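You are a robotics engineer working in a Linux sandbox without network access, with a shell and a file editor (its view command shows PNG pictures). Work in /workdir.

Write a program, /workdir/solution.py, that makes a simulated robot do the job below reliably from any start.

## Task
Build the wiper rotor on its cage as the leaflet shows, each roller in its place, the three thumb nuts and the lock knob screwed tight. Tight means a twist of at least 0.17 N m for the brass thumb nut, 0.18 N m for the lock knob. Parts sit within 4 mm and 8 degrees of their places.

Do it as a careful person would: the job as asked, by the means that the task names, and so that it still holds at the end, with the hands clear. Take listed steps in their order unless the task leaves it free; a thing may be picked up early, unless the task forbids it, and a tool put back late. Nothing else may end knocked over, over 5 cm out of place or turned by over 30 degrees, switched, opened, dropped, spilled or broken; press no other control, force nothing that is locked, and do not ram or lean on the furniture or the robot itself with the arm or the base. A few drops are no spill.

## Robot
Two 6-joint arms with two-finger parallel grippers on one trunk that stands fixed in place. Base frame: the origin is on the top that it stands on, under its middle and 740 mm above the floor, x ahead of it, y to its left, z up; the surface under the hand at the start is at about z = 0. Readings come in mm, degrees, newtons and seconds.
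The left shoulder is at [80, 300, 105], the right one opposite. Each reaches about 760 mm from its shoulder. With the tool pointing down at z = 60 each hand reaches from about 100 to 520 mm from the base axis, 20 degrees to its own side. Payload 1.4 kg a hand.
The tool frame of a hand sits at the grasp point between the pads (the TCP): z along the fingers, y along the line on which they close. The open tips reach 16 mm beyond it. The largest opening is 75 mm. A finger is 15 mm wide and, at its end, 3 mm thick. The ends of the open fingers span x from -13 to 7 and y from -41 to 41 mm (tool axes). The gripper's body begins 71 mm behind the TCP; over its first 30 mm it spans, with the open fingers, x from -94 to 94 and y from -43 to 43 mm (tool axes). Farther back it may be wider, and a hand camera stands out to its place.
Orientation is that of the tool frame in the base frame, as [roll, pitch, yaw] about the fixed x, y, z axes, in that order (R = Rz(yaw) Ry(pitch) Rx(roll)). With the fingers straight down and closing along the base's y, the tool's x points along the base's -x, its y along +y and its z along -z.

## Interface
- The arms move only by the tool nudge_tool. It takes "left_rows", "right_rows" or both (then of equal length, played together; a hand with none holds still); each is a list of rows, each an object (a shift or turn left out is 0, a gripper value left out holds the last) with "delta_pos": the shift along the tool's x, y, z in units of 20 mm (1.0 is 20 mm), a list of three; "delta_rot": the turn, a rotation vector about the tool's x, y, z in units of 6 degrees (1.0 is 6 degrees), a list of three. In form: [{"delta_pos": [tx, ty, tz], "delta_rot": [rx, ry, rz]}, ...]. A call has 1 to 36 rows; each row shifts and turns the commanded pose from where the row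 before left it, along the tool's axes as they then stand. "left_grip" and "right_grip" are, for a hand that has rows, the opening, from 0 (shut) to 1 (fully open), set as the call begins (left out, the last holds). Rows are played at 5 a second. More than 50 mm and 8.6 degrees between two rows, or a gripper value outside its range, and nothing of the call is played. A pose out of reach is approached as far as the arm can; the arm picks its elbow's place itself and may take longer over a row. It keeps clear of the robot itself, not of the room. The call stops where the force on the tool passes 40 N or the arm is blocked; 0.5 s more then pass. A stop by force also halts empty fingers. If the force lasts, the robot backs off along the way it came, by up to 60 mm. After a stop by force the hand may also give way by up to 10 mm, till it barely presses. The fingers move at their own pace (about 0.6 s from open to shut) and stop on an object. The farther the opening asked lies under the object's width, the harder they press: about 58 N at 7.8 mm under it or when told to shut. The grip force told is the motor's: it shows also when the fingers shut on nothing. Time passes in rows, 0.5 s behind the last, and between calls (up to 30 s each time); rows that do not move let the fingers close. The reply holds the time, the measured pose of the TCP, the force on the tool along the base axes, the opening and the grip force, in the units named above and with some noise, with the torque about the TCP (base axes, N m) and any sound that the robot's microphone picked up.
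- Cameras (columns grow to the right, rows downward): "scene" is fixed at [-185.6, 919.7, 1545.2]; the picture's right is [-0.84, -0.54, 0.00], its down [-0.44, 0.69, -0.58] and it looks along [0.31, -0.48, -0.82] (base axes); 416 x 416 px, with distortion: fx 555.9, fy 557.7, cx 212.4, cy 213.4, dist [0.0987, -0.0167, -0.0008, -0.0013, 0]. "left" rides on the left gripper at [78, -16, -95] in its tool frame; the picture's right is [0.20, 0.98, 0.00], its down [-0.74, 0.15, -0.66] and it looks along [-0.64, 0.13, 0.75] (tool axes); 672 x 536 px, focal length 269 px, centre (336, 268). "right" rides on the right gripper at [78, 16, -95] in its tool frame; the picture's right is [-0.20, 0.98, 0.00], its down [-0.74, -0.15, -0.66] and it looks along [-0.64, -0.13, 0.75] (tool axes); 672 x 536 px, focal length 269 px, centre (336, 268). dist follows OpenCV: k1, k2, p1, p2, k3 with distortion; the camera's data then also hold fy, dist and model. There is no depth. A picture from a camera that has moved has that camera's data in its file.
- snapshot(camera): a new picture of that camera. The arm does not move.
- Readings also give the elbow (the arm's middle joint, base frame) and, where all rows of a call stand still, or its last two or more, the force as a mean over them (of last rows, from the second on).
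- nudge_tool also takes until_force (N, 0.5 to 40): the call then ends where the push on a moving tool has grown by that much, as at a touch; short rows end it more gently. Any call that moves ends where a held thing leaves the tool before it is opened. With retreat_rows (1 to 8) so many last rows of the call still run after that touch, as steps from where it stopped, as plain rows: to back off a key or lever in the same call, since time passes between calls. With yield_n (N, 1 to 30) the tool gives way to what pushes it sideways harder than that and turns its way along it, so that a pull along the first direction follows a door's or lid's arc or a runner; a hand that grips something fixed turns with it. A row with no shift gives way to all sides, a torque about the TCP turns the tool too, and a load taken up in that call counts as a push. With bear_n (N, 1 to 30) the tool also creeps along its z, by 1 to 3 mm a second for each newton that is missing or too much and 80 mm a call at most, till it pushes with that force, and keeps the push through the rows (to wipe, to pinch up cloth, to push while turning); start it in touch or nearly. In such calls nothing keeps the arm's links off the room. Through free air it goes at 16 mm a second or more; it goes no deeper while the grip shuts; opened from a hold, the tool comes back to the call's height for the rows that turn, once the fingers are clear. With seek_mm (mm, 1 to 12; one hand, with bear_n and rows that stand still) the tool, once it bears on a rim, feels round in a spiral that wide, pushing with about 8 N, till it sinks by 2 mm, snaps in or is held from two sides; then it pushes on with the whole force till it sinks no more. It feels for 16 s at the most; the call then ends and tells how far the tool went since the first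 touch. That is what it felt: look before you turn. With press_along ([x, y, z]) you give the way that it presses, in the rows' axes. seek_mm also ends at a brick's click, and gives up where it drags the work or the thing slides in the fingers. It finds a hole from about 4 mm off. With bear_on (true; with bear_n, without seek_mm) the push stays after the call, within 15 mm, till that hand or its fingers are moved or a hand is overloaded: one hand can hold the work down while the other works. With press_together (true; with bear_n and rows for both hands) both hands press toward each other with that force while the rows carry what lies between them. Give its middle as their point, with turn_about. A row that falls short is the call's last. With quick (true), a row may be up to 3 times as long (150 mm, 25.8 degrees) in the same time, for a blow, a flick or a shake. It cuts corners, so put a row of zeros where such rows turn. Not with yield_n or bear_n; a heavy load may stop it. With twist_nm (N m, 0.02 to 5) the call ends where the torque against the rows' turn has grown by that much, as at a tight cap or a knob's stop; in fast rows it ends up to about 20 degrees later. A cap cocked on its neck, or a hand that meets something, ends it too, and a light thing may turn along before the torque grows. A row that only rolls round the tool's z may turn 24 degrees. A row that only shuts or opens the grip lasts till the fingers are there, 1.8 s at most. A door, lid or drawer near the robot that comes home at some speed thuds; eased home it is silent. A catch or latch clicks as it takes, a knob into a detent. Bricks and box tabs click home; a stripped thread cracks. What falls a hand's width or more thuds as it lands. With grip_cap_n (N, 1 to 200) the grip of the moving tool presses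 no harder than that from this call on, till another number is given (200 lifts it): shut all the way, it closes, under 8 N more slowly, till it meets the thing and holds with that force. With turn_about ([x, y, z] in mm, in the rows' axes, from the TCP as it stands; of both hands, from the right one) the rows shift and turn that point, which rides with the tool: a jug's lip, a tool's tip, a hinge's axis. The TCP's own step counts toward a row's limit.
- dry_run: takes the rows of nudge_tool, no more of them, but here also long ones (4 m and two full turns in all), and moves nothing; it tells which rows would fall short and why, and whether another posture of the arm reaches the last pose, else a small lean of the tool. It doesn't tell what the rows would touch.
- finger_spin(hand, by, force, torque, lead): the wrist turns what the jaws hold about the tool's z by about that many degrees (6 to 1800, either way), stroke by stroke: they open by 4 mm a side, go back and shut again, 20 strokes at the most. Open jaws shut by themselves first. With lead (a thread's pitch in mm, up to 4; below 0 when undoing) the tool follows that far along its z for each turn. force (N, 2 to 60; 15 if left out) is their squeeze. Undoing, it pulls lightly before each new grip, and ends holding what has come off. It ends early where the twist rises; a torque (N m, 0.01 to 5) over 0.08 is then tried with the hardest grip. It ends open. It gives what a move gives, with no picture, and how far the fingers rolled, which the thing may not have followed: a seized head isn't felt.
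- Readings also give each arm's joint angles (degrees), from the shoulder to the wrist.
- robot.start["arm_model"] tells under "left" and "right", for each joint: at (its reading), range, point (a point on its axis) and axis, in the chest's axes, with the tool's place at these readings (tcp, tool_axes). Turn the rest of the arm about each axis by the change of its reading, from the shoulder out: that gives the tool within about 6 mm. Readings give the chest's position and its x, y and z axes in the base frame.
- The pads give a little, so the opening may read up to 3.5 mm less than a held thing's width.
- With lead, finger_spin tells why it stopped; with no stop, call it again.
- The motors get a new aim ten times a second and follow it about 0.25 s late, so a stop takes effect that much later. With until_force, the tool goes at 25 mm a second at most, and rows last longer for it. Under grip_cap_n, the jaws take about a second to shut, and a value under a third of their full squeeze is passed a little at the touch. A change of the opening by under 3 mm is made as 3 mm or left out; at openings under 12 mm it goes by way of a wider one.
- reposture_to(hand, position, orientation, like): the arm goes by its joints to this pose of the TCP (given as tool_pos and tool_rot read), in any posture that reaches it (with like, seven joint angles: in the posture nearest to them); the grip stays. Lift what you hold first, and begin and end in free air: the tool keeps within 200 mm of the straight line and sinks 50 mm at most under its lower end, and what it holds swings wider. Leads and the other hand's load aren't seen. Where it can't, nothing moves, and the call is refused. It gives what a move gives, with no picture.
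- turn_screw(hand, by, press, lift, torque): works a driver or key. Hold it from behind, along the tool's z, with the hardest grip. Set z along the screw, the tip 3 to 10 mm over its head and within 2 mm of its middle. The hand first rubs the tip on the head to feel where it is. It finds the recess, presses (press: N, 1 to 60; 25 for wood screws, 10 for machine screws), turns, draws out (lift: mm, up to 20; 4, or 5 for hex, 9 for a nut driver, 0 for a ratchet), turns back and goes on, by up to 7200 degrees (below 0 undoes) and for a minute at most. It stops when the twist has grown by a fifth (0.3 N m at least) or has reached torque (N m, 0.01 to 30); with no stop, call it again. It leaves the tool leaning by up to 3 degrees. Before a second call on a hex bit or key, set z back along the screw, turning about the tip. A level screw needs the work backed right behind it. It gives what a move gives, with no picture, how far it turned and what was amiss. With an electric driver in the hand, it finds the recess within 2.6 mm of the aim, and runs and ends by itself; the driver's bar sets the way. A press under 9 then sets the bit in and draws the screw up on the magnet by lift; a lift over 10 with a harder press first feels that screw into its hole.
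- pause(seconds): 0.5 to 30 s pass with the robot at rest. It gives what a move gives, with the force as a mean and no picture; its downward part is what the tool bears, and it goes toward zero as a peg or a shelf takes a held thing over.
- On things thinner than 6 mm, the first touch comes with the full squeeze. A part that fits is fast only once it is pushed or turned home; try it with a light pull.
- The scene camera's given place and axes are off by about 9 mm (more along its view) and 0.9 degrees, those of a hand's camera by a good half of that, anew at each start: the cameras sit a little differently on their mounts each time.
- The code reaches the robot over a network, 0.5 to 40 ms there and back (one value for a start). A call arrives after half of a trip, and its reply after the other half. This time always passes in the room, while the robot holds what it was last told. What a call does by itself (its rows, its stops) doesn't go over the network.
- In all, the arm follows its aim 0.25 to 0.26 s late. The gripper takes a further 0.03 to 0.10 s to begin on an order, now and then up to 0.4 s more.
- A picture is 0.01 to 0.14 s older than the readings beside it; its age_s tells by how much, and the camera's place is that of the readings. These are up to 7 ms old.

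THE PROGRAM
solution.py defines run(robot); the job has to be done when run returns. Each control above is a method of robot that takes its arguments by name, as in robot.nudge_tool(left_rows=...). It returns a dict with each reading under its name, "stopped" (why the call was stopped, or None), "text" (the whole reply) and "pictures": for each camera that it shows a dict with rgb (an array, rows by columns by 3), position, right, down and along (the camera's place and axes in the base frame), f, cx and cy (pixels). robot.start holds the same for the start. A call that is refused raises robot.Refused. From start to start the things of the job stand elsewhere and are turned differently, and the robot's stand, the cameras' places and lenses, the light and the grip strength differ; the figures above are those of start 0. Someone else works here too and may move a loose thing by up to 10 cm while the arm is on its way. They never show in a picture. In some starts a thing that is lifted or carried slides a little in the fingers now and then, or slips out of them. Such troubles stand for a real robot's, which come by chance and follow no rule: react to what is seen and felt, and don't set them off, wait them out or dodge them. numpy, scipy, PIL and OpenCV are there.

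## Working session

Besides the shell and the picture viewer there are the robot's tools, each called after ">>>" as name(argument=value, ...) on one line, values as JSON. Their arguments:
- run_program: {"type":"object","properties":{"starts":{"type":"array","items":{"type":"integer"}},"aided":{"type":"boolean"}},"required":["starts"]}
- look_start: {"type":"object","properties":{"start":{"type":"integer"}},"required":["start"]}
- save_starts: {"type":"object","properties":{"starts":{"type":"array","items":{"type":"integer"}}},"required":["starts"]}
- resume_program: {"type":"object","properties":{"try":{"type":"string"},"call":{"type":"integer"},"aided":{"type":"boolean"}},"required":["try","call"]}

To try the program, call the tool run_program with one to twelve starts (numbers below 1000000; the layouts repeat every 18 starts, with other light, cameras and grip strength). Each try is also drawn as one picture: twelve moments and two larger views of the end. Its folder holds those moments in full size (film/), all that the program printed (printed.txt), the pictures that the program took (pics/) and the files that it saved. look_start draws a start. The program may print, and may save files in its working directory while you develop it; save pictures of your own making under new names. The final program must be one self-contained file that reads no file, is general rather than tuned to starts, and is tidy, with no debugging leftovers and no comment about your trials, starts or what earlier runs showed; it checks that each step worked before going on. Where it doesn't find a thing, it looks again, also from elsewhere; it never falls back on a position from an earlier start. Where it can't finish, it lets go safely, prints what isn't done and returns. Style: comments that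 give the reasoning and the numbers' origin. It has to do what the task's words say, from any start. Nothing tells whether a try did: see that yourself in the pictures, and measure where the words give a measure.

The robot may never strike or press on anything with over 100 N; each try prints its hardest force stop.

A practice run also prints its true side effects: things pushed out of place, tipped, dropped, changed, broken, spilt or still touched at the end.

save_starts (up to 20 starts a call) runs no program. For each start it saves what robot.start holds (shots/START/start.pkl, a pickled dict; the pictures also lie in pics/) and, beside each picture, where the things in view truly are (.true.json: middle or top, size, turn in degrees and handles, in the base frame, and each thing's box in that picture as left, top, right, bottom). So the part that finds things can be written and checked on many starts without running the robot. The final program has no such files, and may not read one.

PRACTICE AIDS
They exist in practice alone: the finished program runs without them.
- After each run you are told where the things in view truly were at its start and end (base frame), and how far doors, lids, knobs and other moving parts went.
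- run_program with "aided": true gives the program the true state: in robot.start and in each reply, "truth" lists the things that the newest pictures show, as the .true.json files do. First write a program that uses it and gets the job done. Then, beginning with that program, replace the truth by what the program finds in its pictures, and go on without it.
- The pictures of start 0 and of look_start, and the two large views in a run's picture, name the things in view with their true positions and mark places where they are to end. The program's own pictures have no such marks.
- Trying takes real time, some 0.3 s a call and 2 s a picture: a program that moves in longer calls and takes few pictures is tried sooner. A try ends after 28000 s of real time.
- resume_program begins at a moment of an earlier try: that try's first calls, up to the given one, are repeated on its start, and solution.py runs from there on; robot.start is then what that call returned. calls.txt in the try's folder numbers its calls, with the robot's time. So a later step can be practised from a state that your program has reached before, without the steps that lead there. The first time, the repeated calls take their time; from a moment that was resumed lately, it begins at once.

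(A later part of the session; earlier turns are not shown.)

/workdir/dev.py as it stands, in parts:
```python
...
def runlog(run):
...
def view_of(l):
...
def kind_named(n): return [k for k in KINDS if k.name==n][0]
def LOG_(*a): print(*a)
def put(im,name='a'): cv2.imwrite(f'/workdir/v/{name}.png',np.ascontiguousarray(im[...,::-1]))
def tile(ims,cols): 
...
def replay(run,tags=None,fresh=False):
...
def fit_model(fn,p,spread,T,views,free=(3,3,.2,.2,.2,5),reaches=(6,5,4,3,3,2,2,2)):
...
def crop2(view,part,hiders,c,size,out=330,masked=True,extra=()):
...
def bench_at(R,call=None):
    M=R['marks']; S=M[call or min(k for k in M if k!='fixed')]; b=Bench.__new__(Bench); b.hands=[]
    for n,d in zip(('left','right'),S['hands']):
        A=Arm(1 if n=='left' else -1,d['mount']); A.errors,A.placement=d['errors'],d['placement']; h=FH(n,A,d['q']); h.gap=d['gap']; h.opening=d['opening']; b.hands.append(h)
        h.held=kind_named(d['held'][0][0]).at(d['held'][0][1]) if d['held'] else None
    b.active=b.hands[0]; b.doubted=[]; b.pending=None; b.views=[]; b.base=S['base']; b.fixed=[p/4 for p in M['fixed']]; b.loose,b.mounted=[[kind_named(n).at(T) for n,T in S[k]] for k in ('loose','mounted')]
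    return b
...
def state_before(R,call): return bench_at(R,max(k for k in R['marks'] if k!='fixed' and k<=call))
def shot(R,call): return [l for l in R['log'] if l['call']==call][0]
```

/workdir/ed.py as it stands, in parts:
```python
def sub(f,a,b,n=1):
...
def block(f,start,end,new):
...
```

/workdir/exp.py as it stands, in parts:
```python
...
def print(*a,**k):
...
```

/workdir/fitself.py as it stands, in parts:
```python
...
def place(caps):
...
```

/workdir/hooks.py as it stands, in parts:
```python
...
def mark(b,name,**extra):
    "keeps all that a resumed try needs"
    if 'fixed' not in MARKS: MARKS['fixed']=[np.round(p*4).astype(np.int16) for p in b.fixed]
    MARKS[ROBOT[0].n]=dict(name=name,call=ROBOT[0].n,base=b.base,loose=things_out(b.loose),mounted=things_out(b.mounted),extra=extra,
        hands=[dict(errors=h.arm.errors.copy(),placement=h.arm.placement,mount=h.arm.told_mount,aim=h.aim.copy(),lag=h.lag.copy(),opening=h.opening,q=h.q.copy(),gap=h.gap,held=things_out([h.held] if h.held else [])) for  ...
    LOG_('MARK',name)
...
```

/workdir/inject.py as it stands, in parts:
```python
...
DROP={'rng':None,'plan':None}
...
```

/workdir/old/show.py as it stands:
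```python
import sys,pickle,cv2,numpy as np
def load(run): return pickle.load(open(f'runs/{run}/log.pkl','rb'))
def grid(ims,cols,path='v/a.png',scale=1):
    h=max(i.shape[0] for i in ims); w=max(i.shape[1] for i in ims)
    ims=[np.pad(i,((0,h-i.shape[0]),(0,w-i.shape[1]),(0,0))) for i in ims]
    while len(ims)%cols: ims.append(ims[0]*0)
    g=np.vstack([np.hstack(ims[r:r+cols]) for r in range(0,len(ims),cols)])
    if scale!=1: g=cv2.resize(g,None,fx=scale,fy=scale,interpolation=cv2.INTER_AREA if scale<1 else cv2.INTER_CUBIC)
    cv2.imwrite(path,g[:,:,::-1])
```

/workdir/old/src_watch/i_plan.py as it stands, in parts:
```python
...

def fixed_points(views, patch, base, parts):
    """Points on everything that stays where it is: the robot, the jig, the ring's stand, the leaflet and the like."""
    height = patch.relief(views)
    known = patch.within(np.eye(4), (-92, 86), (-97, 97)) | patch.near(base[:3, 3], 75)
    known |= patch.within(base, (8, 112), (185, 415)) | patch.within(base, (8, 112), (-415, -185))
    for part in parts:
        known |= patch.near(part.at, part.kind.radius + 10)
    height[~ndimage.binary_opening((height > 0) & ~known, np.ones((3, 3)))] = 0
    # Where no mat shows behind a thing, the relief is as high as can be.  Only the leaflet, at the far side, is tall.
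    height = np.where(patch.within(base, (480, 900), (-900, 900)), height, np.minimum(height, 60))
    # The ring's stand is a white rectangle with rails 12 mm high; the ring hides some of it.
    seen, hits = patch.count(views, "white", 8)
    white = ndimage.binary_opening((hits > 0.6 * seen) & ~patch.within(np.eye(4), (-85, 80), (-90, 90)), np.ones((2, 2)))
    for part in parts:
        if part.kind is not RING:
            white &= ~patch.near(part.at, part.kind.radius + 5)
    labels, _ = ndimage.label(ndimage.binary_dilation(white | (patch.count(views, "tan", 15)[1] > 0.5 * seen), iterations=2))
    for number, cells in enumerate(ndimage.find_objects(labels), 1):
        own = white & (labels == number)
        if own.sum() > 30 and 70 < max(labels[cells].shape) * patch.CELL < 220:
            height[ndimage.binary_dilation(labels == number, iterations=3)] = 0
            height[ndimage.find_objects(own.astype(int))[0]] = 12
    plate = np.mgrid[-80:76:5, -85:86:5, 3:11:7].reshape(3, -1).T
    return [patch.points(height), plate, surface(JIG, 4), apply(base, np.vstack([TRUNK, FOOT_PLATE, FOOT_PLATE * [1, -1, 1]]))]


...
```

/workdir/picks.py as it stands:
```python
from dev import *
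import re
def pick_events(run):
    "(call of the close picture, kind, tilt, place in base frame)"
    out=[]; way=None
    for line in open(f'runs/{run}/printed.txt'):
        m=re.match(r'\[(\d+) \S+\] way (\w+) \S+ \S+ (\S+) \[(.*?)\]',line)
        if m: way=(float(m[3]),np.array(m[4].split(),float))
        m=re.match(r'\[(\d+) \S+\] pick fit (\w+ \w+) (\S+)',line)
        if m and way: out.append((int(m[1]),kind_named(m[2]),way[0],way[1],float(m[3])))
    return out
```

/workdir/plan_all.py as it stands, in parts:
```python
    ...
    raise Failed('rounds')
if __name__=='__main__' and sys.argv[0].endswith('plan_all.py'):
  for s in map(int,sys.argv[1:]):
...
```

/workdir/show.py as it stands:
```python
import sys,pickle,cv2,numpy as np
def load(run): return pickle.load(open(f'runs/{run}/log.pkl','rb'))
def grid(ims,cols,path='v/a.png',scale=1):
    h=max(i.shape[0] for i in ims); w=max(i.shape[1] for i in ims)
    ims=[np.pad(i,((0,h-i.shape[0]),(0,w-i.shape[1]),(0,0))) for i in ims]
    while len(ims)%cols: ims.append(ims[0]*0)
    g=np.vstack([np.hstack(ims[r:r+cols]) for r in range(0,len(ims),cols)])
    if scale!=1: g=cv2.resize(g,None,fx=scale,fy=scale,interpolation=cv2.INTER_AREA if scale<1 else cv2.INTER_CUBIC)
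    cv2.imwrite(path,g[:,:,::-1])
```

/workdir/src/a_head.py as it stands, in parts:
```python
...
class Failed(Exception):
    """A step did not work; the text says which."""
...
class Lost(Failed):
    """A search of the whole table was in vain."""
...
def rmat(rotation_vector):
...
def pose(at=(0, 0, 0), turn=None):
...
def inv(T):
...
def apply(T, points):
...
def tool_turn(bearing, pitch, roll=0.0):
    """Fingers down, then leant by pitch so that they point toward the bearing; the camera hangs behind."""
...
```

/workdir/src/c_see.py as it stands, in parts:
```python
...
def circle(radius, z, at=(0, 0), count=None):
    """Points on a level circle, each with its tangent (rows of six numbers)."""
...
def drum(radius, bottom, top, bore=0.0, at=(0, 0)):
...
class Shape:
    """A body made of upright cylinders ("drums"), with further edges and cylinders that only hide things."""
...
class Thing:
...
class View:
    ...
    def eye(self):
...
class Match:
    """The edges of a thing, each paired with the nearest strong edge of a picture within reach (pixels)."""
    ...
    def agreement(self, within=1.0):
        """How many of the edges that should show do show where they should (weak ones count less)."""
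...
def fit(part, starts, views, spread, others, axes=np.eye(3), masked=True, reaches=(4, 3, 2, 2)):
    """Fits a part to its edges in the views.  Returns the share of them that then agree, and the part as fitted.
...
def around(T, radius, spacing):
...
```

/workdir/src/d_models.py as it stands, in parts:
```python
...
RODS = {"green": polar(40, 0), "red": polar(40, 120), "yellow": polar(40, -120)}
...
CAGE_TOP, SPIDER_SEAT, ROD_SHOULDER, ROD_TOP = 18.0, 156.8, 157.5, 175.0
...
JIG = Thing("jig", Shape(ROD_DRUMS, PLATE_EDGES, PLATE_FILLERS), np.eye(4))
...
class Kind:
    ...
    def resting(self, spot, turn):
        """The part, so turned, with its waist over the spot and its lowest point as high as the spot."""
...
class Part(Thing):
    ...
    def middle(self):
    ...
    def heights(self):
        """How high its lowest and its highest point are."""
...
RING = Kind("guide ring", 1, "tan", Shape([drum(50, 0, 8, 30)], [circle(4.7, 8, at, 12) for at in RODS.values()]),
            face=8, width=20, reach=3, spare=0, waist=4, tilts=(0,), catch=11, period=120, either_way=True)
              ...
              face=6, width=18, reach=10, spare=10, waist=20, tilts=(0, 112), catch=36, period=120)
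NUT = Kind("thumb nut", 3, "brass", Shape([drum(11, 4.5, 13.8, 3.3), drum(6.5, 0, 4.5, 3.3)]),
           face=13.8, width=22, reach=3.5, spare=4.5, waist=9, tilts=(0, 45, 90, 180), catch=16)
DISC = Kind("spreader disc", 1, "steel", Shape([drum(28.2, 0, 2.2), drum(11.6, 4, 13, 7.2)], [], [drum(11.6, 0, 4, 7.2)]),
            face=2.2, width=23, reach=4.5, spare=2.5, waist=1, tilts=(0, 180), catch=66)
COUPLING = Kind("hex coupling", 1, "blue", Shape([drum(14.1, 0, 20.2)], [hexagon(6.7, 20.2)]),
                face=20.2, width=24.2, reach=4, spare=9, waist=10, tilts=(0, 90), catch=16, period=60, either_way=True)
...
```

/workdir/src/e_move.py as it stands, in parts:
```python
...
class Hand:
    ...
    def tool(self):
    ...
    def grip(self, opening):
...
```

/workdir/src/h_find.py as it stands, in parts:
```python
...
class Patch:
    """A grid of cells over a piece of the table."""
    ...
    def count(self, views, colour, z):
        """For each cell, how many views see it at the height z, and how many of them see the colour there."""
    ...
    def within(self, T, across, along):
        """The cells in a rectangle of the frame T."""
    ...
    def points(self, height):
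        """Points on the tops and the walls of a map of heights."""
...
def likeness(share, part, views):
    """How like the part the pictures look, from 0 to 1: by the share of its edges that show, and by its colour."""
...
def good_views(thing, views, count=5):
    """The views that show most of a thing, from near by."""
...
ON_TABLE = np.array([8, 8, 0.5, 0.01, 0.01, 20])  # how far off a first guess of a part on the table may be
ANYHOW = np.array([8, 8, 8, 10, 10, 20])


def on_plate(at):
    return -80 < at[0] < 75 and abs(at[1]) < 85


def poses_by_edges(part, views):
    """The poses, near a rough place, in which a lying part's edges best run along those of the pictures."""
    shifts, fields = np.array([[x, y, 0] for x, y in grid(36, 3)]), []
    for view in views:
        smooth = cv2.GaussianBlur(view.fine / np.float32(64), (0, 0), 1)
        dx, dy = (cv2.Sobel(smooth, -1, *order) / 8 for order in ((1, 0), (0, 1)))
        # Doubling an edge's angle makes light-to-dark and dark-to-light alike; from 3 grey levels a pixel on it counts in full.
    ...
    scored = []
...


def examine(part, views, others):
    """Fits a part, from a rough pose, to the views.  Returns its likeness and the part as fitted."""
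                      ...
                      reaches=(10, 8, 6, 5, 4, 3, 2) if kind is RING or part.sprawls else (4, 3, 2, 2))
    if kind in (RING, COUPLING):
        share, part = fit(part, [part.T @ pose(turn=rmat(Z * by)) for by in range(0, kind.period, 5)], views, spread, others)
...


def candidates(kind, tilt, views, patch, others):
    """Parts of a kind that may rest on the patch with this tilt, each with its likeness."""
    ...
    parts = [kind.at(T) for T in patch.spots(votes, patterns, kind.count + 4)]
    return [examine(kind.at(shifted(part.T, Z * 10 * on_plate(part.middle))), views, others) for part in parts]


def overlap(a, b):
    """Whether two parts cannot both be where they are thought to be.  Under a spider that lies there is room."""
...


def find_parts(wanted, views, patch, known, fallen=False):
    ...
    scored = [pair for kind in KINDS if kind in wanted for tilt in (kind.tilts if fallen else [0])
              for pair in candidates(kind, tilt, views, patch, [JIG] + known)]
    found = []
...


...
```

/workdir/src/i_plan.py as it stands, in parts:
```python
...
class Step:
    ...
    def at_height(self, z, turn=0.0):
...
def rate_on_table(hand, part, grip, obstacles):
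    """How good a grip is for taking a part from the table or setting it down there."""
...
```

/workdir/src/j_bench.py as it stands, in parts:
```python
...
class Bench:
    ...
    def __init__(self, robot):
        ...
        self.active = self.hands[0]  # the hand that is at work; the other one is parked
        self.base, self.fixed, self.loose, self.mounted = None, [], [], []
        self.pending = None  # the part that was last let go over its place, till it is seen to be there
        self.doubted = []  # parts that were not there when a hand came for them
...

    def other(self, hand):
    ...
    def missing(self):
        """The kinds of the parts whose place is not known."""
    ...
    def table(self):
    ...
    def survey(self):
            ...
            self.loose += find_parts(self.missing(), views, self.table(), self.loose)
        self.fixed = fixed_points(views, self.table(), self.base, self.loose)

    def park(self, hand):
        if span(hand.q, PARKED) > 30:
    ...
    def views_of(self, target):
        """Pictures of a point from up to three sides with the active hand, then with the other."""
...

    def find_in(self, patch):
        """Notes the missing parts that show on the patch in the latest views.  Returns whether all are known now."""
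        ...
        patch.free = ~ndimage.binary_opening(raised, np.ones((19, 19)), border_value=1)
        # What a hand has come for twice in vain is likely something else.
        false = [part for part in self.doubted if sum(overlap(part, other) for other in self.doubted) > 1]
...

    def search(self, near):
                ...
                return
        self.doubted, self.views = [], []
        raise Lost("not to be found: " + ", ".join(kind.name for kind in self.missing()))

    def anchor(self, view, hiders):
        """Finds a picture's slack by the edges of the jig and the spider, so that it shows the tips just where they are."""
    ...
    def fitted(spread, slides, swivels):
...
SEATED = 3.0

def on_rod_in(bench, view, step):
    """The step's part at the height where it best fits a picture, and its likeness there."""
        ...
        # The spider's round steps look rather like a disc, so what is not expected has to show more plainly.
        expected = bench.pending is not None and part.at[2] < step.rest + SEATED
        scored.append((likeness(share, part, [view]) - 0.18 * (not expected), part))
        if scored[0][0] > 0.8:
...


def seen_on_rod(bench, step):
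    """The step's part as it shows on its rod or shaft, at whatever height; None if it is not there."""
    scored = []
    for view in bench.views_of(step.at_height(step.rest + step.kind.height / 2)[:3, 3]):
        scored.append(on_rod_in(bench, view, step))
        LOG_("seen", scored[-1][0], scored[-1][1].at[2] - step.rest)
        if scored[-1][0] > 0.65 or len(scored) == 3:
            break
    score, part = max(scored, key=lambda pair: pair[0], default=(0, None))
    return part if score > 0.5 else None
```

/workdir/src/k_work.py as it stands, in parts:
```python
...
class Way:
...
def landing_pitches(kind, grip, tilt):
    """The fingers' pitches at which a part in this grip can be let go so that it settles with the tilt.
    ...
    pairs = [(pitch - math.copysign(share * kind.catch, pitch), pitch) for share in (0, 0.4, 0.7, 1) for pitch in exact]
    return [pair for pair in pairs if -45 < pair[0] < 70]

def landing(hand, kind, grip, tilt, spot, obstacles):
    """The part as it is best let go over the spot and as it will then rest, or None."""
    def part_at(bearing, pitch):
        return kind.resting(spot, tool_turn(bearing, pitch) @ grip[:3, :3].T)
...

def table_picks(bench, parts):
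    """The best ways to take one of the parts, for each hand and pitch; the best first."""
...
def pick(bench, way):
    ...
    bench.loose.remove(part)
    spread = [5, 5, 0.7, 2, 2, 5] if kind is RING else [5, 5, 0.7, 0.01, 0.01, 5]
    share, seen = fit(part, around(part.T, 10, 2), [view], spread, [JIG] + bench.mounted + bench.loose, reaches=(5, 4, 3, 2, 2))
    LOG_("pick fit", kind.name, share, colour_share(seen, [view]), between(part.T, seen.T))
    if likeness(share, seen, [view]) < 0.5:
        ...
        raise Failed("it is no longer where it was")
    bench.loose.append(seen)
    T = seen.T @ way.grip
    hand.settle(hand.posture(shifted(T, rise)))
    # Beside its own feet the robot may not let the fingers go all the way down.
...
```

```bash
cd /workdir; export OMP_NUM_THREADS=1; cat > t1.py <<'E'
from picks import *
ims=[[],[]]
for run,c in (('027_start39',620),('027_start45',595),('024_start36',518),('024_start53',544),('027_start40',566)):
    R=runlog(run)
    call,kind,tilt,at,sh=[e for e in pick_events(run) if e[0]==c][0]
    b=state_before(R,call); v=view_of(shot(R,call)); w=apply(b.base,at)*[1,1,0]
    for i,t in enumerate((0,180)):
        p=kind.resting(w,rmat(X*t)); s,p=fit(p,around(p.T,10,2),[v],[5,5,.7,.01,.01,5],[JIG]+b.mounted,reaches=(5,4,3,2,2)); ims[i].append(crop2(v,p,[JIG],p.middle,18,320))
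put(tile(ims[0]+ims[1],5))
E
python3 t1.py
```

```text
(no output)
```

View /workdir/v/a.png

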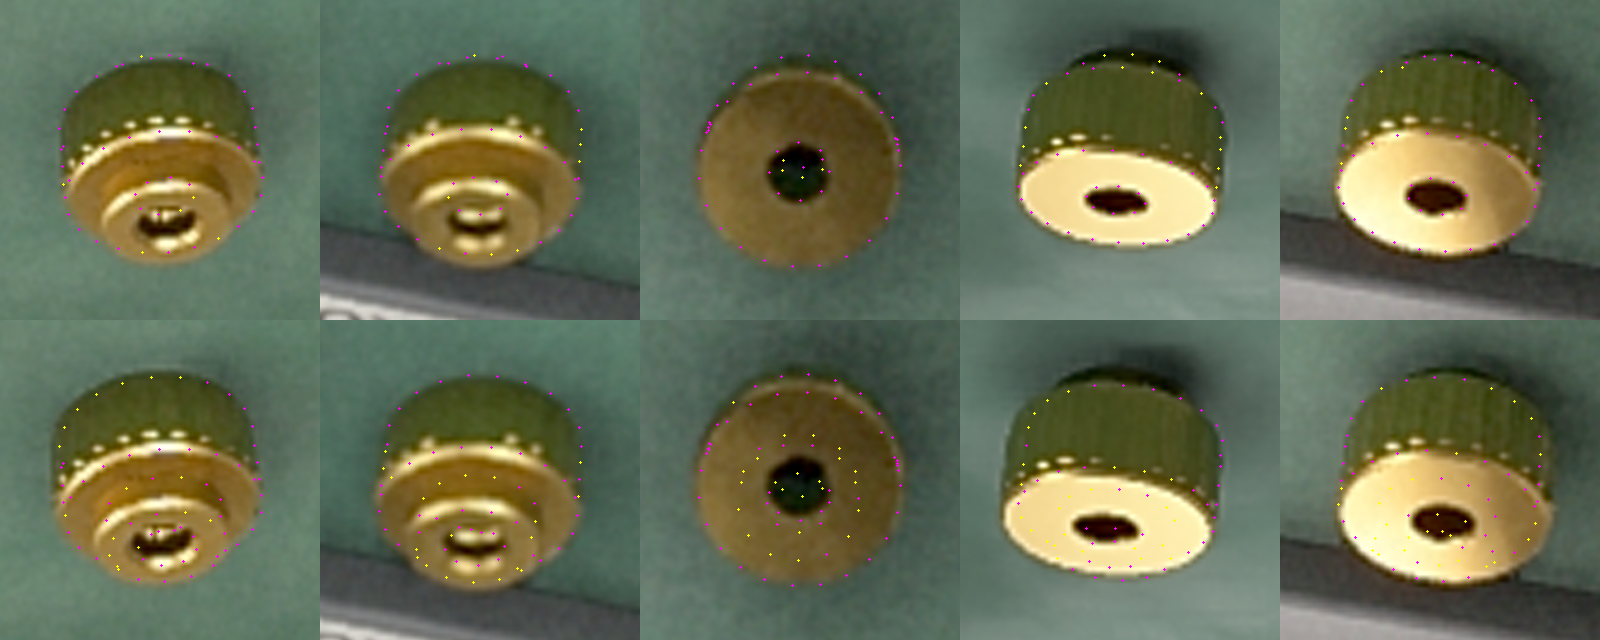

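```bash
cd /workdir; export OMP_NUM_THREADS=1; cat > t1.py <<'E'
from picks import *
ims=[]
def fn(R,h,top,r,bore,low): return Shape([drum(R,h,top,bore),drum(r,low,h,bore)])
for run,c in (('027_start39',620),('027_start45',595)):
    R=runlog(run)
    call,kind,tilt,at,sh=[e for e in pick_events(run) if e[0]==c][0]
    b=state_before(R,call); v=view_of(shot(R,call)); w=apply(b.base,at)*[1,1,0]
    p=kind.resting(w,rmat(X*180)); s,p=fit(p,around(p.T,10,2),[v],[5,5,.7,.01,.01,5],[JIG]+b.mounted,reaches=(5,4,3,2,2))
    t=fit_model(fn,dict(R=11,h=4.5,top=13.8,r=7.2,bore=3.3,low=0),dict(R=.1,h=.5,top=.1,r=1,bore=.5,low=1),p.T,[v],reaches=(3,3,2,2,2)); ims.append(crop2(v,t,[JIG],p.middle,18,400))
for c in (661,663,753):
    R=runlog('027_start39'); v=view_of(shot(R,c)); b=state_before(R,c); b.anchor(v,[])
    T=pose(RODS['yellow']+Z*176.6,rmat(X*180))
    t=fit_model(fn,dict(R=11,h=4.5,top=13.8,r=7.2,bore=3.3,low=0),dict(R=.1,h=.5,top=.1,r=1,bore=.5,low=1),T,[v],free=(1,1,1,.2,.2,5),reaches=(3,3,2,2,2)); ims.append(crop2(v,t,[JIG],T[:3,3]-Z*7,18,400))
put(tile(ims,3))
E
python3 t1.py
```

```text
{'R': 11.0, 'h': 3.77, 'top': 13.83, 'r': 7.26, 'bore': 3.0, 'low': -0.36} at [-115.48 -276.38   13.94] [179.92   0.09  -0.36] [0.87]
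{'R': 11.15, 'h': 4.62, 'top': 13.78, 'r': 7.14, 'bore': 3.12, 'low': -0.07} at [-101.74   27.69   14.06] [-180.     -0.03   -0.09] [0.79]
{'R': 11.1, 'h': 4.58, 'top': 13.78, 'r': 7.47, 'bore': 3.26, 'low': 0.73} at [-20.01 -34.79 177.41] [-179.99   -0.01   -0.12] [0.97]
{'R': 11.12, 'h': 4.59, 'top': 13.78, 'r': 7.41, 'bore': 3.28, 'low': 0.71} at [-20.19 -34.93 177.42] [-179.94    0.06   -0.24] [0.94]
{'R': 11.14, 'h': 4.7, 'top': 13.77, 'r': 7.48, 'bore': 3.25, 'low': 0.74} at [-19.99 -34.91 177.61] [179.96  -0.02   0.07] [0.92]
```

```bash
cd /workdir; export OMP_NUM_THREADS=1; sed -i 's/drum(6.5, 0, 4.5, 3.3)/drum(7.3, 0, 4.5, 3.3)/' src/d_models.py; cat > t1.py <<'E'
from picks import *
def evidence(part,view,others):
    m=Match(view,part,2,others); return 2*m.agreement()-len(m.offset), len(m.offset)
def rough(part,view):
    "how plain the edges of the flipped nut's hub are"
    m=Match(view,Thing('x',Shape(edges=[circle(7.3,0,count=30)],fillers=[drum(1,5,6)]),part.T),2); return m.agreement(1.5)/max(len(m.offset),1)
for run in sorted(os.listdir('runs')):
    if run<'024' or run[:3] in('025','026'): continue
    R=runlog(run); out=[]
    for call,kind,tilt,at,sh in pick_events(run):
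        if kind is not NUT or 20<tilt<160 or sh<.55: continue
        b=state_before(R,call); v=view_of(shot(R,call)); w=apply(b.base,at)*[1,1,0]; res=[]
        for t in (0,180):
            p=kind.resting(w,rmat(X*t)); s,p=fit(p,around(p.T,10,2),[v],[5,5,.7,.01,.01,5],[JIG]+b.mounted,reaches=(5,4,3,2,2)); res.append((round(s,2),)+evidence(p,v,[JIG]+b.mounted))
        out.append('%d %.2f/%.2f e %d/%d h%.2f'%(call,res[0][0],res[1][0],res[0][1],res[1][1],rough(p,v)))
    print(run[4:],' | '.join(out[:5]))
E
python3 t1.py
```

```text
start36 318 0.94/0.58 e 45/11 h0.65 | 448 0.79/0.57 e 34/13 h0.68 | 518 0.88/0.68 e 40/27 h0.30 | 534 0.97/0.51 e 49/0 h0.60
start37 324 0.95/0.47 e 47/0 h0.60
start44 337 0.92/0.53 e 41/7 h0.62 | 479 0.88/0.52 e 39/7 h0.62 | 546 0.95/0.47 e 45/0 h0.57
start47 313 0.81/0.46 e 31/-11 h0.50 | 429 0.83/0.49 e 35/-3 h0.57 | 509 0.85/0.51 e 36/0 h0.66
start48 359 0.90/0.52 e 42/4 h0.53 | 458 0.89/0.51 e 41/2 h0.56 | 522 0.98/0.57 e 49/11 h0.58
start49 307 0.91/0.64 e 43/21 h0.67 | 405 0.95/0.55 e 48/5 h0.53 | 469 0.96/0.60 e 51/4 h0.78 | 484 0.86/0.50 e 36/0 h0.52
start50 311 0.96/0.51 e 48/1 h0.66 | 473 0.87/0.48 e 37/-2 h0.60
start53 328 0.90/0.55 e 41/4 h0.65 | 445 0.94/0.51 e 46/0 h0.62 | 528 0.87/0.57 e 41/8 h0.65 | 544 0.82/0.61 e 34/10 h0.66 | 559 0.94/0.52 e 45/4 h0.72
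start38 371 0.92/0.56 e 41/4 h0.66 | 425 0.96/0.60 e 45/11 h0.62 | 533 0.94/0.59 e 47/9 h0.65
start39 353 0.90/0.57 e 44/7 h0.62 | 499 0.95/0.58 e 48/5 h0.64 | 518 0.94/0.55 e 46/6 h0.71 | 599 0.93/0.55 e 45/7 h0.59 | 620 0.88/0.91 e 37/58 h1.00
start40 385 0.91/0.62 e 44/14 h0.54 | 549 0.98/0.60 e 50/16 h0.55 | 566 0.90/0.56 e 39/8 h0.83 | 640 0.93/0.54 e 46/1 h0.49
start41 
start42 342 0.90/0.54 e 44/4 h0.50 | 359 0.92/0.53 e 38/3 h0.58 | 507 0.93/0.45 e 43/-6 h0.52 | 586 0.74/0.54 e 23/6 h0.64 | 605 0.90/0.50 e 42/0 h0.53
start43 379 0.93/0.50 e 45/-4 h0.55 | 478 0.87/0.47 e 39/-3 h0.65 | 552 0.87/0.46 e 40/-11 h0.43
start45 404 0.90/0.51 e 39/0 h0.59 | 576 0.90/0.47 e 39/-6 h0.57 | 595 0.84/0.85 e 34/51 h1.00 | 722 0.90/0.54 e 41/0 h0.59 | 824 0.93/0.54 e 43/3 h0.57
start46 408 0.83/0.50 e 34/0 h0.53 | 524 0.95/0.51 e 46/0 h0.59 | 599 0.84/0.52 e 35/-2 h0.61
```

```bash
cd /workdir; export OMP_NUM_THREADS=1; cp -r src old/src_027; cat > t2.py <<'E'
from ed import *
# --- finding
block('h','def on_plate(at):','def poses_by_edges','''def on_plate(at, margin=0.0):
    return -80 - margin < at[0] < 75 + margin and abs(at[1]) < 85 + margin


''')
block('h','def examine(part, views, others):','    if kind in (RING, COUPLING):','''def examine(part, views, others, fallen):
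    """Fits a part, from a rough pose, to the views.  Returns its likeness and the part as fitted."""
    kind, views = part.kind, good_views(part, views)
    # One picture may take a part that lies for one that stands, or the other way round.
    if len(views) < 1 + fallen:
        return 0.0, part
    # The ring often leans on its stand, and wide parts come to lean on anything when they fall; others on the jig.
    leaning = kind is RING or fallen and (kind.radius > 20 or on_plate(part.middle, kind.size / 2))
    spread = ANYHOW if leaning else ON_TABLE
    # Of a spider that lies, the colour gives neither the turn nor more than a rough place.
    starts = poses_by_edges(part, views[:4]) if part.sprawls else around(part.T, 6, 3)
    share, part = fit(kind.at(starts[0]) if part.sprawls else part, starts, views, spread, others,
                      reaches=(10, 8, 6, 5, 4, 3, 2) if leaning else (4, 3, 2, 2))
''')
sub('h','def candidates(kind, tilt, views, patch, others):','def candidates(kind, tilt, views, patch, others, fallen):')
sub('h','views, others) for part in parts]','views, others, fallen) for part in parts]')
sub('h','[JIG] + known)]','[JIG] + known, fallen)]')
sub('h','def overlap(a, b):','''def other_way_up(part, view, others):
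    """The part turned end for end, if that suits a close picture better; else None.

    Upside down, a nut shows nearly all the edges of an upright one and those of its hub as well.  So it is not the
    share of the edges that tells, but how many more of them show than fail to.
    """
    def evidence(thing):
        match = Match(view, thing, 2, others)
        return 2 * match.agreement() - len(match.offset)

    over = part.kind.resting(np.r_[part.middle[:2], part.heights()[0]], part.T[:3, :3] @ rmat(Y * 180))
    over = fit(over, around(over.T, 10, 2), [view], CLOSE_BY, others, reaches=(5, 4, 3, 2, 2))[1]
    return over if evidence(over) > evidence(part) else None


def overlap(a, b):''')
sub('h','ANYHOW = np.array([8, 8, 8, 10, 10, 20])\n','ANYHOW = np.array([8, 8, 8, 10, 10, 20])\nCLOSE_BY = np.array([5, 5, 0.7, 0.01, 0.01, 5])  # the same for a part that has been found, in a new picture\n')
block('k','    spread = [5, 5, 0.7, 2, 2, 5] if kind is RING','    LOG_("pick fit"','''    others = [JIG] + bench.mounted + bench.loose
    spread = np.maximum(CLOSE_BY, [0, 0, 0, 2, 2, 0]) if kind is RING or part.sprawls else CLOSE_BY
    share, seen = fit(part, around(part.T, 10, 2), [view], spread, others, reaches=(5, 4, 3, 2, 2))
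''')
sub('k','''    bench.loose.append(seen)
    T = seen.T @ way.grip
''','''    over = 180 in kind.tilts and other_way_up(seen, view, others)
    bench.loose.append(over or seen)
    if over:
        raise Failed("it is the other way up than was thought")
    T = seen.T @ way.grip
''')
block('j','    def find_in(self, patch):','        # What a hand has come for twice','''    def find_in(self, patch, anywhere=False):
        """Notes the missing parts that show on the patch in the latest views.  Returns whether all are known now."""
        relief, cells = self.fixed[0], np.dstack([patch.x, patch.y])

        def near(points):
            return cKDTree(points[:, :2]).query(cells, distance_upper_bound=6)[0] < 5

        if anywhere:
            # The leaflet's drawings look like parts, so even then what stands up and is wider than a part is left out.
            patch.free = ~ndimage.binary_opening(near(relief[relief[:, 2] > 20]), np.ones((19, 19)), border_value=1)
        else:
            # The rails of the ring's stand look like white rollers, and the floor like steel.
            patch.free = near(self.ground) & ~near(relief)
''')
sub('j','''        self.doubted, self.views = [], []
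        raise Lost("not to be found: " + ", ".join(kind.name for kind in self.missing()))
''','''        if not self.find_in(self.table(), anywhere=True):
            self.doubted, self.views = [], []
            raise Lost("not to be found: " + ", ".join(kind.name for kind in self.missing()))
''')
sub('j','''        self.fixed = fixed_points(views, self.table(), self.base, self.loose)
''','''        self.fixed = fixed_points(views, self.table(), self.base, self.loose)
        self.ground = ground_points(views, self.table(), self.loose)
''')
sub('j','''        self.base, self.fixed, self.loose, self.mounted = None, [], [], []
''','''        self.base, self.ground, self.fixed, self.loose, self.mounted = None, None, [], [], []
''')
sub('h','def fixed_points(views, patch, base, parts):','''def ground_points(views, patch, parts):
    """Points all over the mat and the jig's plate, where a part that falls is likely to come to lie."""
    ground = (patch.count(views, "mat", 0)[1] > 0) | patch.within(np.eye(4), (-92, 86), (-97, 97))
    for part in parts:
        ground |= patch.near(part.at, part.kind.radius + 10)
    return np.c_[patch.x[ground], patch.y[ground]]


def fixed_points(views, patch, base, parts):''')
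# --- on the rod
block('j','def seen_on_rod(bench, step):',None,'''def seen_on_rod(bench, step):
    """The step's part as it shows on its rod or shaft, at whatever height; None if it is not there."""
    likely = []
    for view in itertools.islice(bench.views_of(step.at_height(step.rest + step.kind.height / 2)[:3, 3]), 4):
        score, part = on_rod_in(bench, view, step)
        LOG_("seen", score, part.at[2] - step.rest)
        if score > 0.65 and expected(bench, step, part):
            return part
        # Before the leaflet, a bare rod may pass for a white roller; but not from two sides at the same height.
        if score > 0.42:
            if any(abs(part.at[2] - other.at[2]) < 4 for _, other in likely):
                return part
            likely.append((score, part))
    return next((part for score, part in likely if score > 0.5 and expected(bench, step, part)), None)
''')
sub('j','''        expected = bench.pending is not None and part.at[2] < step.rest + SEATED
        scored.append((likeness(share, part, [view]) - 0.18 * (not expected), part))''','''        scored.append((likeness(share, part, [view]) - 0.18 * (not expected(bench, step, part)), part))''')
sub('j','def on_rod_in(bench, view, step):','''def expected(bench, step, part):
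    """Whether a hand has let go of the step's part over its place, and this is as low as it should have got."""
    return bench.pending is not None and part.at[2] < step.rest + SEATED


def on_rod_in(bench, view, step):''')
# --- turning the disc over
sub('d','tilts=(0, 180), catch=66)','tilts=(0, 180), catch=72)')
sub('k','if -45 < pair[0] < 70]','if (-70 if kind is DISC else -45) < pair[0] < 70]')
block('k','    def part_at(bearing, pitch):','def table_picks','''    def part_at(bearing, pitch, fall=0):
        return kind.resting(spot + Z * fall, tool_turn(bearing, pitch) @ grip[:3, :3].T)

    # The disc cannot be turned over by halves, as it does not stand on its rim.  To take it past that, the fingers
    # have to lean so far that the gripper would touch the table, so it is let go from a little higher up.
    for fall, (pitch, exact) in itertools.product((0, 15, 25, 35) if kind is DISC else [0], landing_pitches(kind, grip, tilt)):
        rated = [(rate_on_table(hand, part_at(bearing, pitch, fall), grip, obstacles), bearing) for bearing in range(0, 360, 15)]
        best = max([pair for pair in rated if pair[0] is not None], default=None)
        if best:
            return part_at(best[1], pitch, fall), part_at(best[1], exact)
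    return None


''')
E
python3 t2.py; grep -n "def hung_up" -A4 src/i_plan.py; grep -n "hung_up" src/*
```

```text
106:def hung_up(part):
107-    """Whether a loose part is on a rod or the shaft; nothing else is higher than the cage."""
108-    return part.heights()[0] > CAGE_TOP + 3
109-
110-
src/i_plan.py:106:def hung_up(part):
src/i_plan.py:115:    return max(35, high - low - part.kind.reach + 12, (tip + 12 - low) * hung_up(part))
src/l_run.py:7:    parts = [part for part in parts if hung_up(part)] or parts
src/l_run.py:38:    bench.loose = [part for part in bench.loose if not hung_up(part)]
```

```bash
cd /workdir; export OMP_NUM_THREADS=1; cat > t2.py <<'E'
from ed import *
sub('i','''    """Whether a loose part is on a rod or the shaft; nothing else is higher than the cage."""
    return part.heights()[0] > CAGE_TOP + 3''','''    """Whether a loose part is on a rod or the shaft."""
    return part.heights()[0] > CAGE_TOP + 3 and np.linalg.norm(part.at[:2]) < 50''')
sub('hooks.py',"MARKS['fixed']=[np.round(p*4).astype(np.int16) for p in b.fixed]","MARKS['fixed']=[np.round(p*4).astype(np.int16) for p in b.fixed+[b.ground]]")
sub('dev.py',"b.fixed=[p/4 for p in M['fixed']];","b.fixed=[p/4 for p in M['fixed'][:4]]; b.ground=M['fixed'][4]/4 if len(M['fixed'])>4 else None; b.chance=np.random.default_rng(0);")
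E
python3 t2.py; cat > finds.py <<'E'
# replays the searches of runs: python3 finds.py run...
from picks import *
import dev
dev.LOG_=lambda *a:None
def events(run):
    out=[]; step=None; lines=open(f'runs/{run}/printed.txt').read().split('-----')[0].split('\n'); cur=None
    for line in lines:
        m=re.match(r'!!\[(\d+) \S+\] (?:Trouble with|While lowering) the (\w+ \w+).*(TEST DROP|left the tool|slipped)',line)
        if m: cur=[int(m[1]),kind_named(m[2]),None]; out.append(cur)
        m=re.match(r'\[(\d+) \S+\] way',line)
        if m and cur and cur[2] is None: cur[2]=int(m[1])
    return out
if __name__=='__main__':
  for run in sys.argv[1:]:
    R=runlog(run); E=events(run)
    if not E: continue
    b=bench_at(R); ground=b.ground
    if ground is None:
        A,V=replay(run,('round',)); ground=ground_points(V['left']+V['right'],b.table(),b.loose); del V
    for c0,kind,c1 in E:
        b=state_before(R,c0); b.ground=ground; L=[l for l in R['log'] if c0<l['call']<=(c1 or 1e9)][:20]
        k=max(k for k in R['marks'] if k!='fixed' and k<=c0); P=[e for e in pick_events(run) if k<e[0]<c0]
        w=apply(b.base,P[0][3]); gone=min([p for p in b.loose if p.kind is kind],key=lambda p:np.linalg.norm(p.at-w),default=None)
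        if gone: b.loose.remove(gone)
        b.missing=lambda:[kind] if len(b.loose)==n else []
        n=len(b.loose); t=time.time(); used=0
        for l in L:
            b.views.append(view_of(l)); used+=1
            if used>3 and used<10 and b.find_in(Patch(b.views[3].tool[:3,3]-330,b.views[3].tool[:3,3]+330)): break
        else: b.find_in(b.table())
        tr={(tuple(t['centre']),t['tilt']) for l in L for t in l['truth'] or [] if kind.name in t['name'] and t['centre'][2]<40 and not any(np.linalg.norm((apply(b.base,t['centre'])-p.at)[:2])<14 for p in b.loose[:n]+b.mounted)}
        print(run[4:],c0,kind.name,used,'/',len(L),[(round(p.score,2),np.round(apply(inv(b.base),p.middle)).astype(int).tolist(),round(p.tilt)) for p in b.loose[n:]],'true',tr,round(time.time()-t),flush=True)
E
(python3 finds.py 027_start38 027_start39 027_start40 027_start46 > v/f1.txt 2>&1 &  python3 finds.py 027_start41 027_start42 027_start43 027_start45 > v/f2.txt 2>&1; wait); cat v/f1.txt v/f2.txt | cut -c1-200
```

```text
start38 176 guide ring 4 / 4 [(0.91, [347, -382, 12], 8)] true {((340.0, -383.0, 11.0), 8)} 1
start38 278 medium roller 4 / 4 [(0.97, [469, 67, 18], 0)] true {((468.0, 64.0, 16.0), 0)} 4
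start38 348 drive spider 3 / 3 [(0.78, [731, 471, 25], 113)] true {((458.0, -532.0, 37.0), 0)} 14
start38 378 thumb nut 20 / 20 [] true set() 54
start39 174 guide ring 4 / 4 [(0.78, [395, -96, 17], 2)] true {((391.0, -84.0, 15.0), 2)} 1
start39 297 short roller 4 / 4 [(0.85, [289, 241, 11], 0)] true {((273.0, 247.0, 11.0), 180)} 3
start39 331 drive spider 2 / 2 [(0.91, [584, -203, 22], 0)] true {((577.0, -178.0, 37.0), 0)} 6
start39 506 thumb nut 4 / 4 [(0.91, [198, -251, 10], 0)] true set() 3
start39 608 thumb nut 4 / 4 [] true set() 5
start40 174 guide ring 4 / 4 [(0.55, [384, -218, 10], 5)] true {((383.0, -217.0, 13.0), 10)} 2
start40 273 long roller 4 / 4 [(1.0, [401, 291, 22], 0)] true {((397.0, 291.0, 21.0), 0)} 3
start40 308 short roller 4 / 4 [] true {((505.0, 257.0, 9.0), 90)} 7
start40 554 thumb nut 4 / 4 [(0.95, [393, 42, 10], 0)] true set() 4
start40 719 spreader disc 5 / 16 [(0.86, [286, -63, 11], 165)] true {((283.0, -61.0, 14.0), 15)} 5
start46 176 guide ring 4 / 4 [(0.9, [476, -314, 6], 2)] true {((485.0, -309.0, 6.0), 2)} 1
start46 205 guide ring 4 / 4 [(0.88, [496, -311, 4], 0)] true {((505.0, -306.0, 4.0), 0)} 1
start46 258 short roller 4 / 4 [(0.87, [385, 40, 12], 0)] true {((396.0, 43.0, 11.0), 0)} 4
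start46 379 drive spider 4 / 4 [(0.88, [494, -363, 21], 0)] true {((495.0, -357.0, 37.0), 0)} 15
start46 688 hex coupling 3 / 3 [] true {((262.0, -105.0, 10.0), 0)} 0
start46 723 lock knob 2 / 2 [] true set() 3
start41 76 long roller 4 / 4 [(0.81, [301, -14, 11], 90)] true {((297.0, -1.0, 9.0), 90), ((107.0, 469.0, 21.0), 0), ((368.0, 294.0, 21.0), 0)} 5
start41 162 medium roller 4 / 4 [(0.92, [444, 404, 17], 0)] true {((415.0, 130.0, 34.0), 0), ((423.0, 420.0, 16.0), 0), ((390.0, 342.0, 16.0), 0), ((188.0, 318.0, 16.0), 0)} 3
start41 230 guide ring 4 / 4 [(0.96, [482, 291, 5], 0)] true {((465.0, 311.0, 4.0), 180)} 1
start41 301 long roller 3 / 3 [(0.62, [542, 446, 10], 90)] true {((189.0, 494.0, 9.0), 90), ((354.0, 165.0, 39.0), 0)} 3
start41 528 long roller 3 / 3 [(0.79, [224, 506, 10], 90)] true {((189.0, 494.0, 9.0), 90), ((354.0, 165.0, 39.0), 0)} 4
start42 314 drive spider 4 / 4 [(0.86, [501, -309, 21], 0)] true {((476.0, -319.0, 37.0), 0)} 14
start42 349 thumb nut 3 / 3 [(0.72, [355, -337, 10], 0)] true {((334.0, -349.0, 7.0), 0)} 4
start42 595 thumb nut 4 / 4 [(0.94, [357, -185, 9], 0)] true set() 6
start43 169 long roller 4 / 4 [(0.98, [386, 34, 22], 0)] true {((389.0, 37.0, 21.0), 0)} 5
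start43 205 guide ring 4 / 4 [(0.94, [364, -295, 18], 0)] true {((372.0, -292.0, 16.0), 0)} 1
start43 297 medium roller 4 / 4 [(0.64, [369, -207, 14], 89)] true {((354.0, 185.0, 16.0), 0)} 6
start43 628 spreader disc 7 / 7 [(0.73, [163, -291, 13], 179)] true {((171.0, -289.0, 7.0), 180)} 12
start45 226 long roller 3 / 3 [(0.98, [311, 148, 22], 0)] true {((306.0, 142.0, 21.0), 0)} 3
start45 583 thumb nut 4 / 4 [] true set() 9
```

```bash
cd /workdir && wc -l src/*.py && ls runs 2>/dev/null | tail -5; ls | head -100
```

```text
   104 src/a_head.py
   110 src/b_arm.py
   304 src/c_see.py
   157 src/d_models.py
   333 src/e_move.py
    91 src/f_calib.py
   113 src/g_survey.py
   272 src/h_find.py
   188 src/i_plan.py
   201 src/j_bench.py
   368 src/k_work.py
   112 src/l_run.py
  2353 total
027_start41
027_start42
027_start43
027_start45
027_start46
build.py
dev.py
dry.py
ed.py
ex.sh
exp.py
exp2.py
fake.py
finds.py
fit2.py
fitself.py
fmt.py
hooks.py
inject.py
late.py
lib0.py
old
picks.py
pics
plan_all.py
runs
shots
show.py
solution.py
src
start0
state.py
t1.py
t2.py
t3.py
t4.py
v
```

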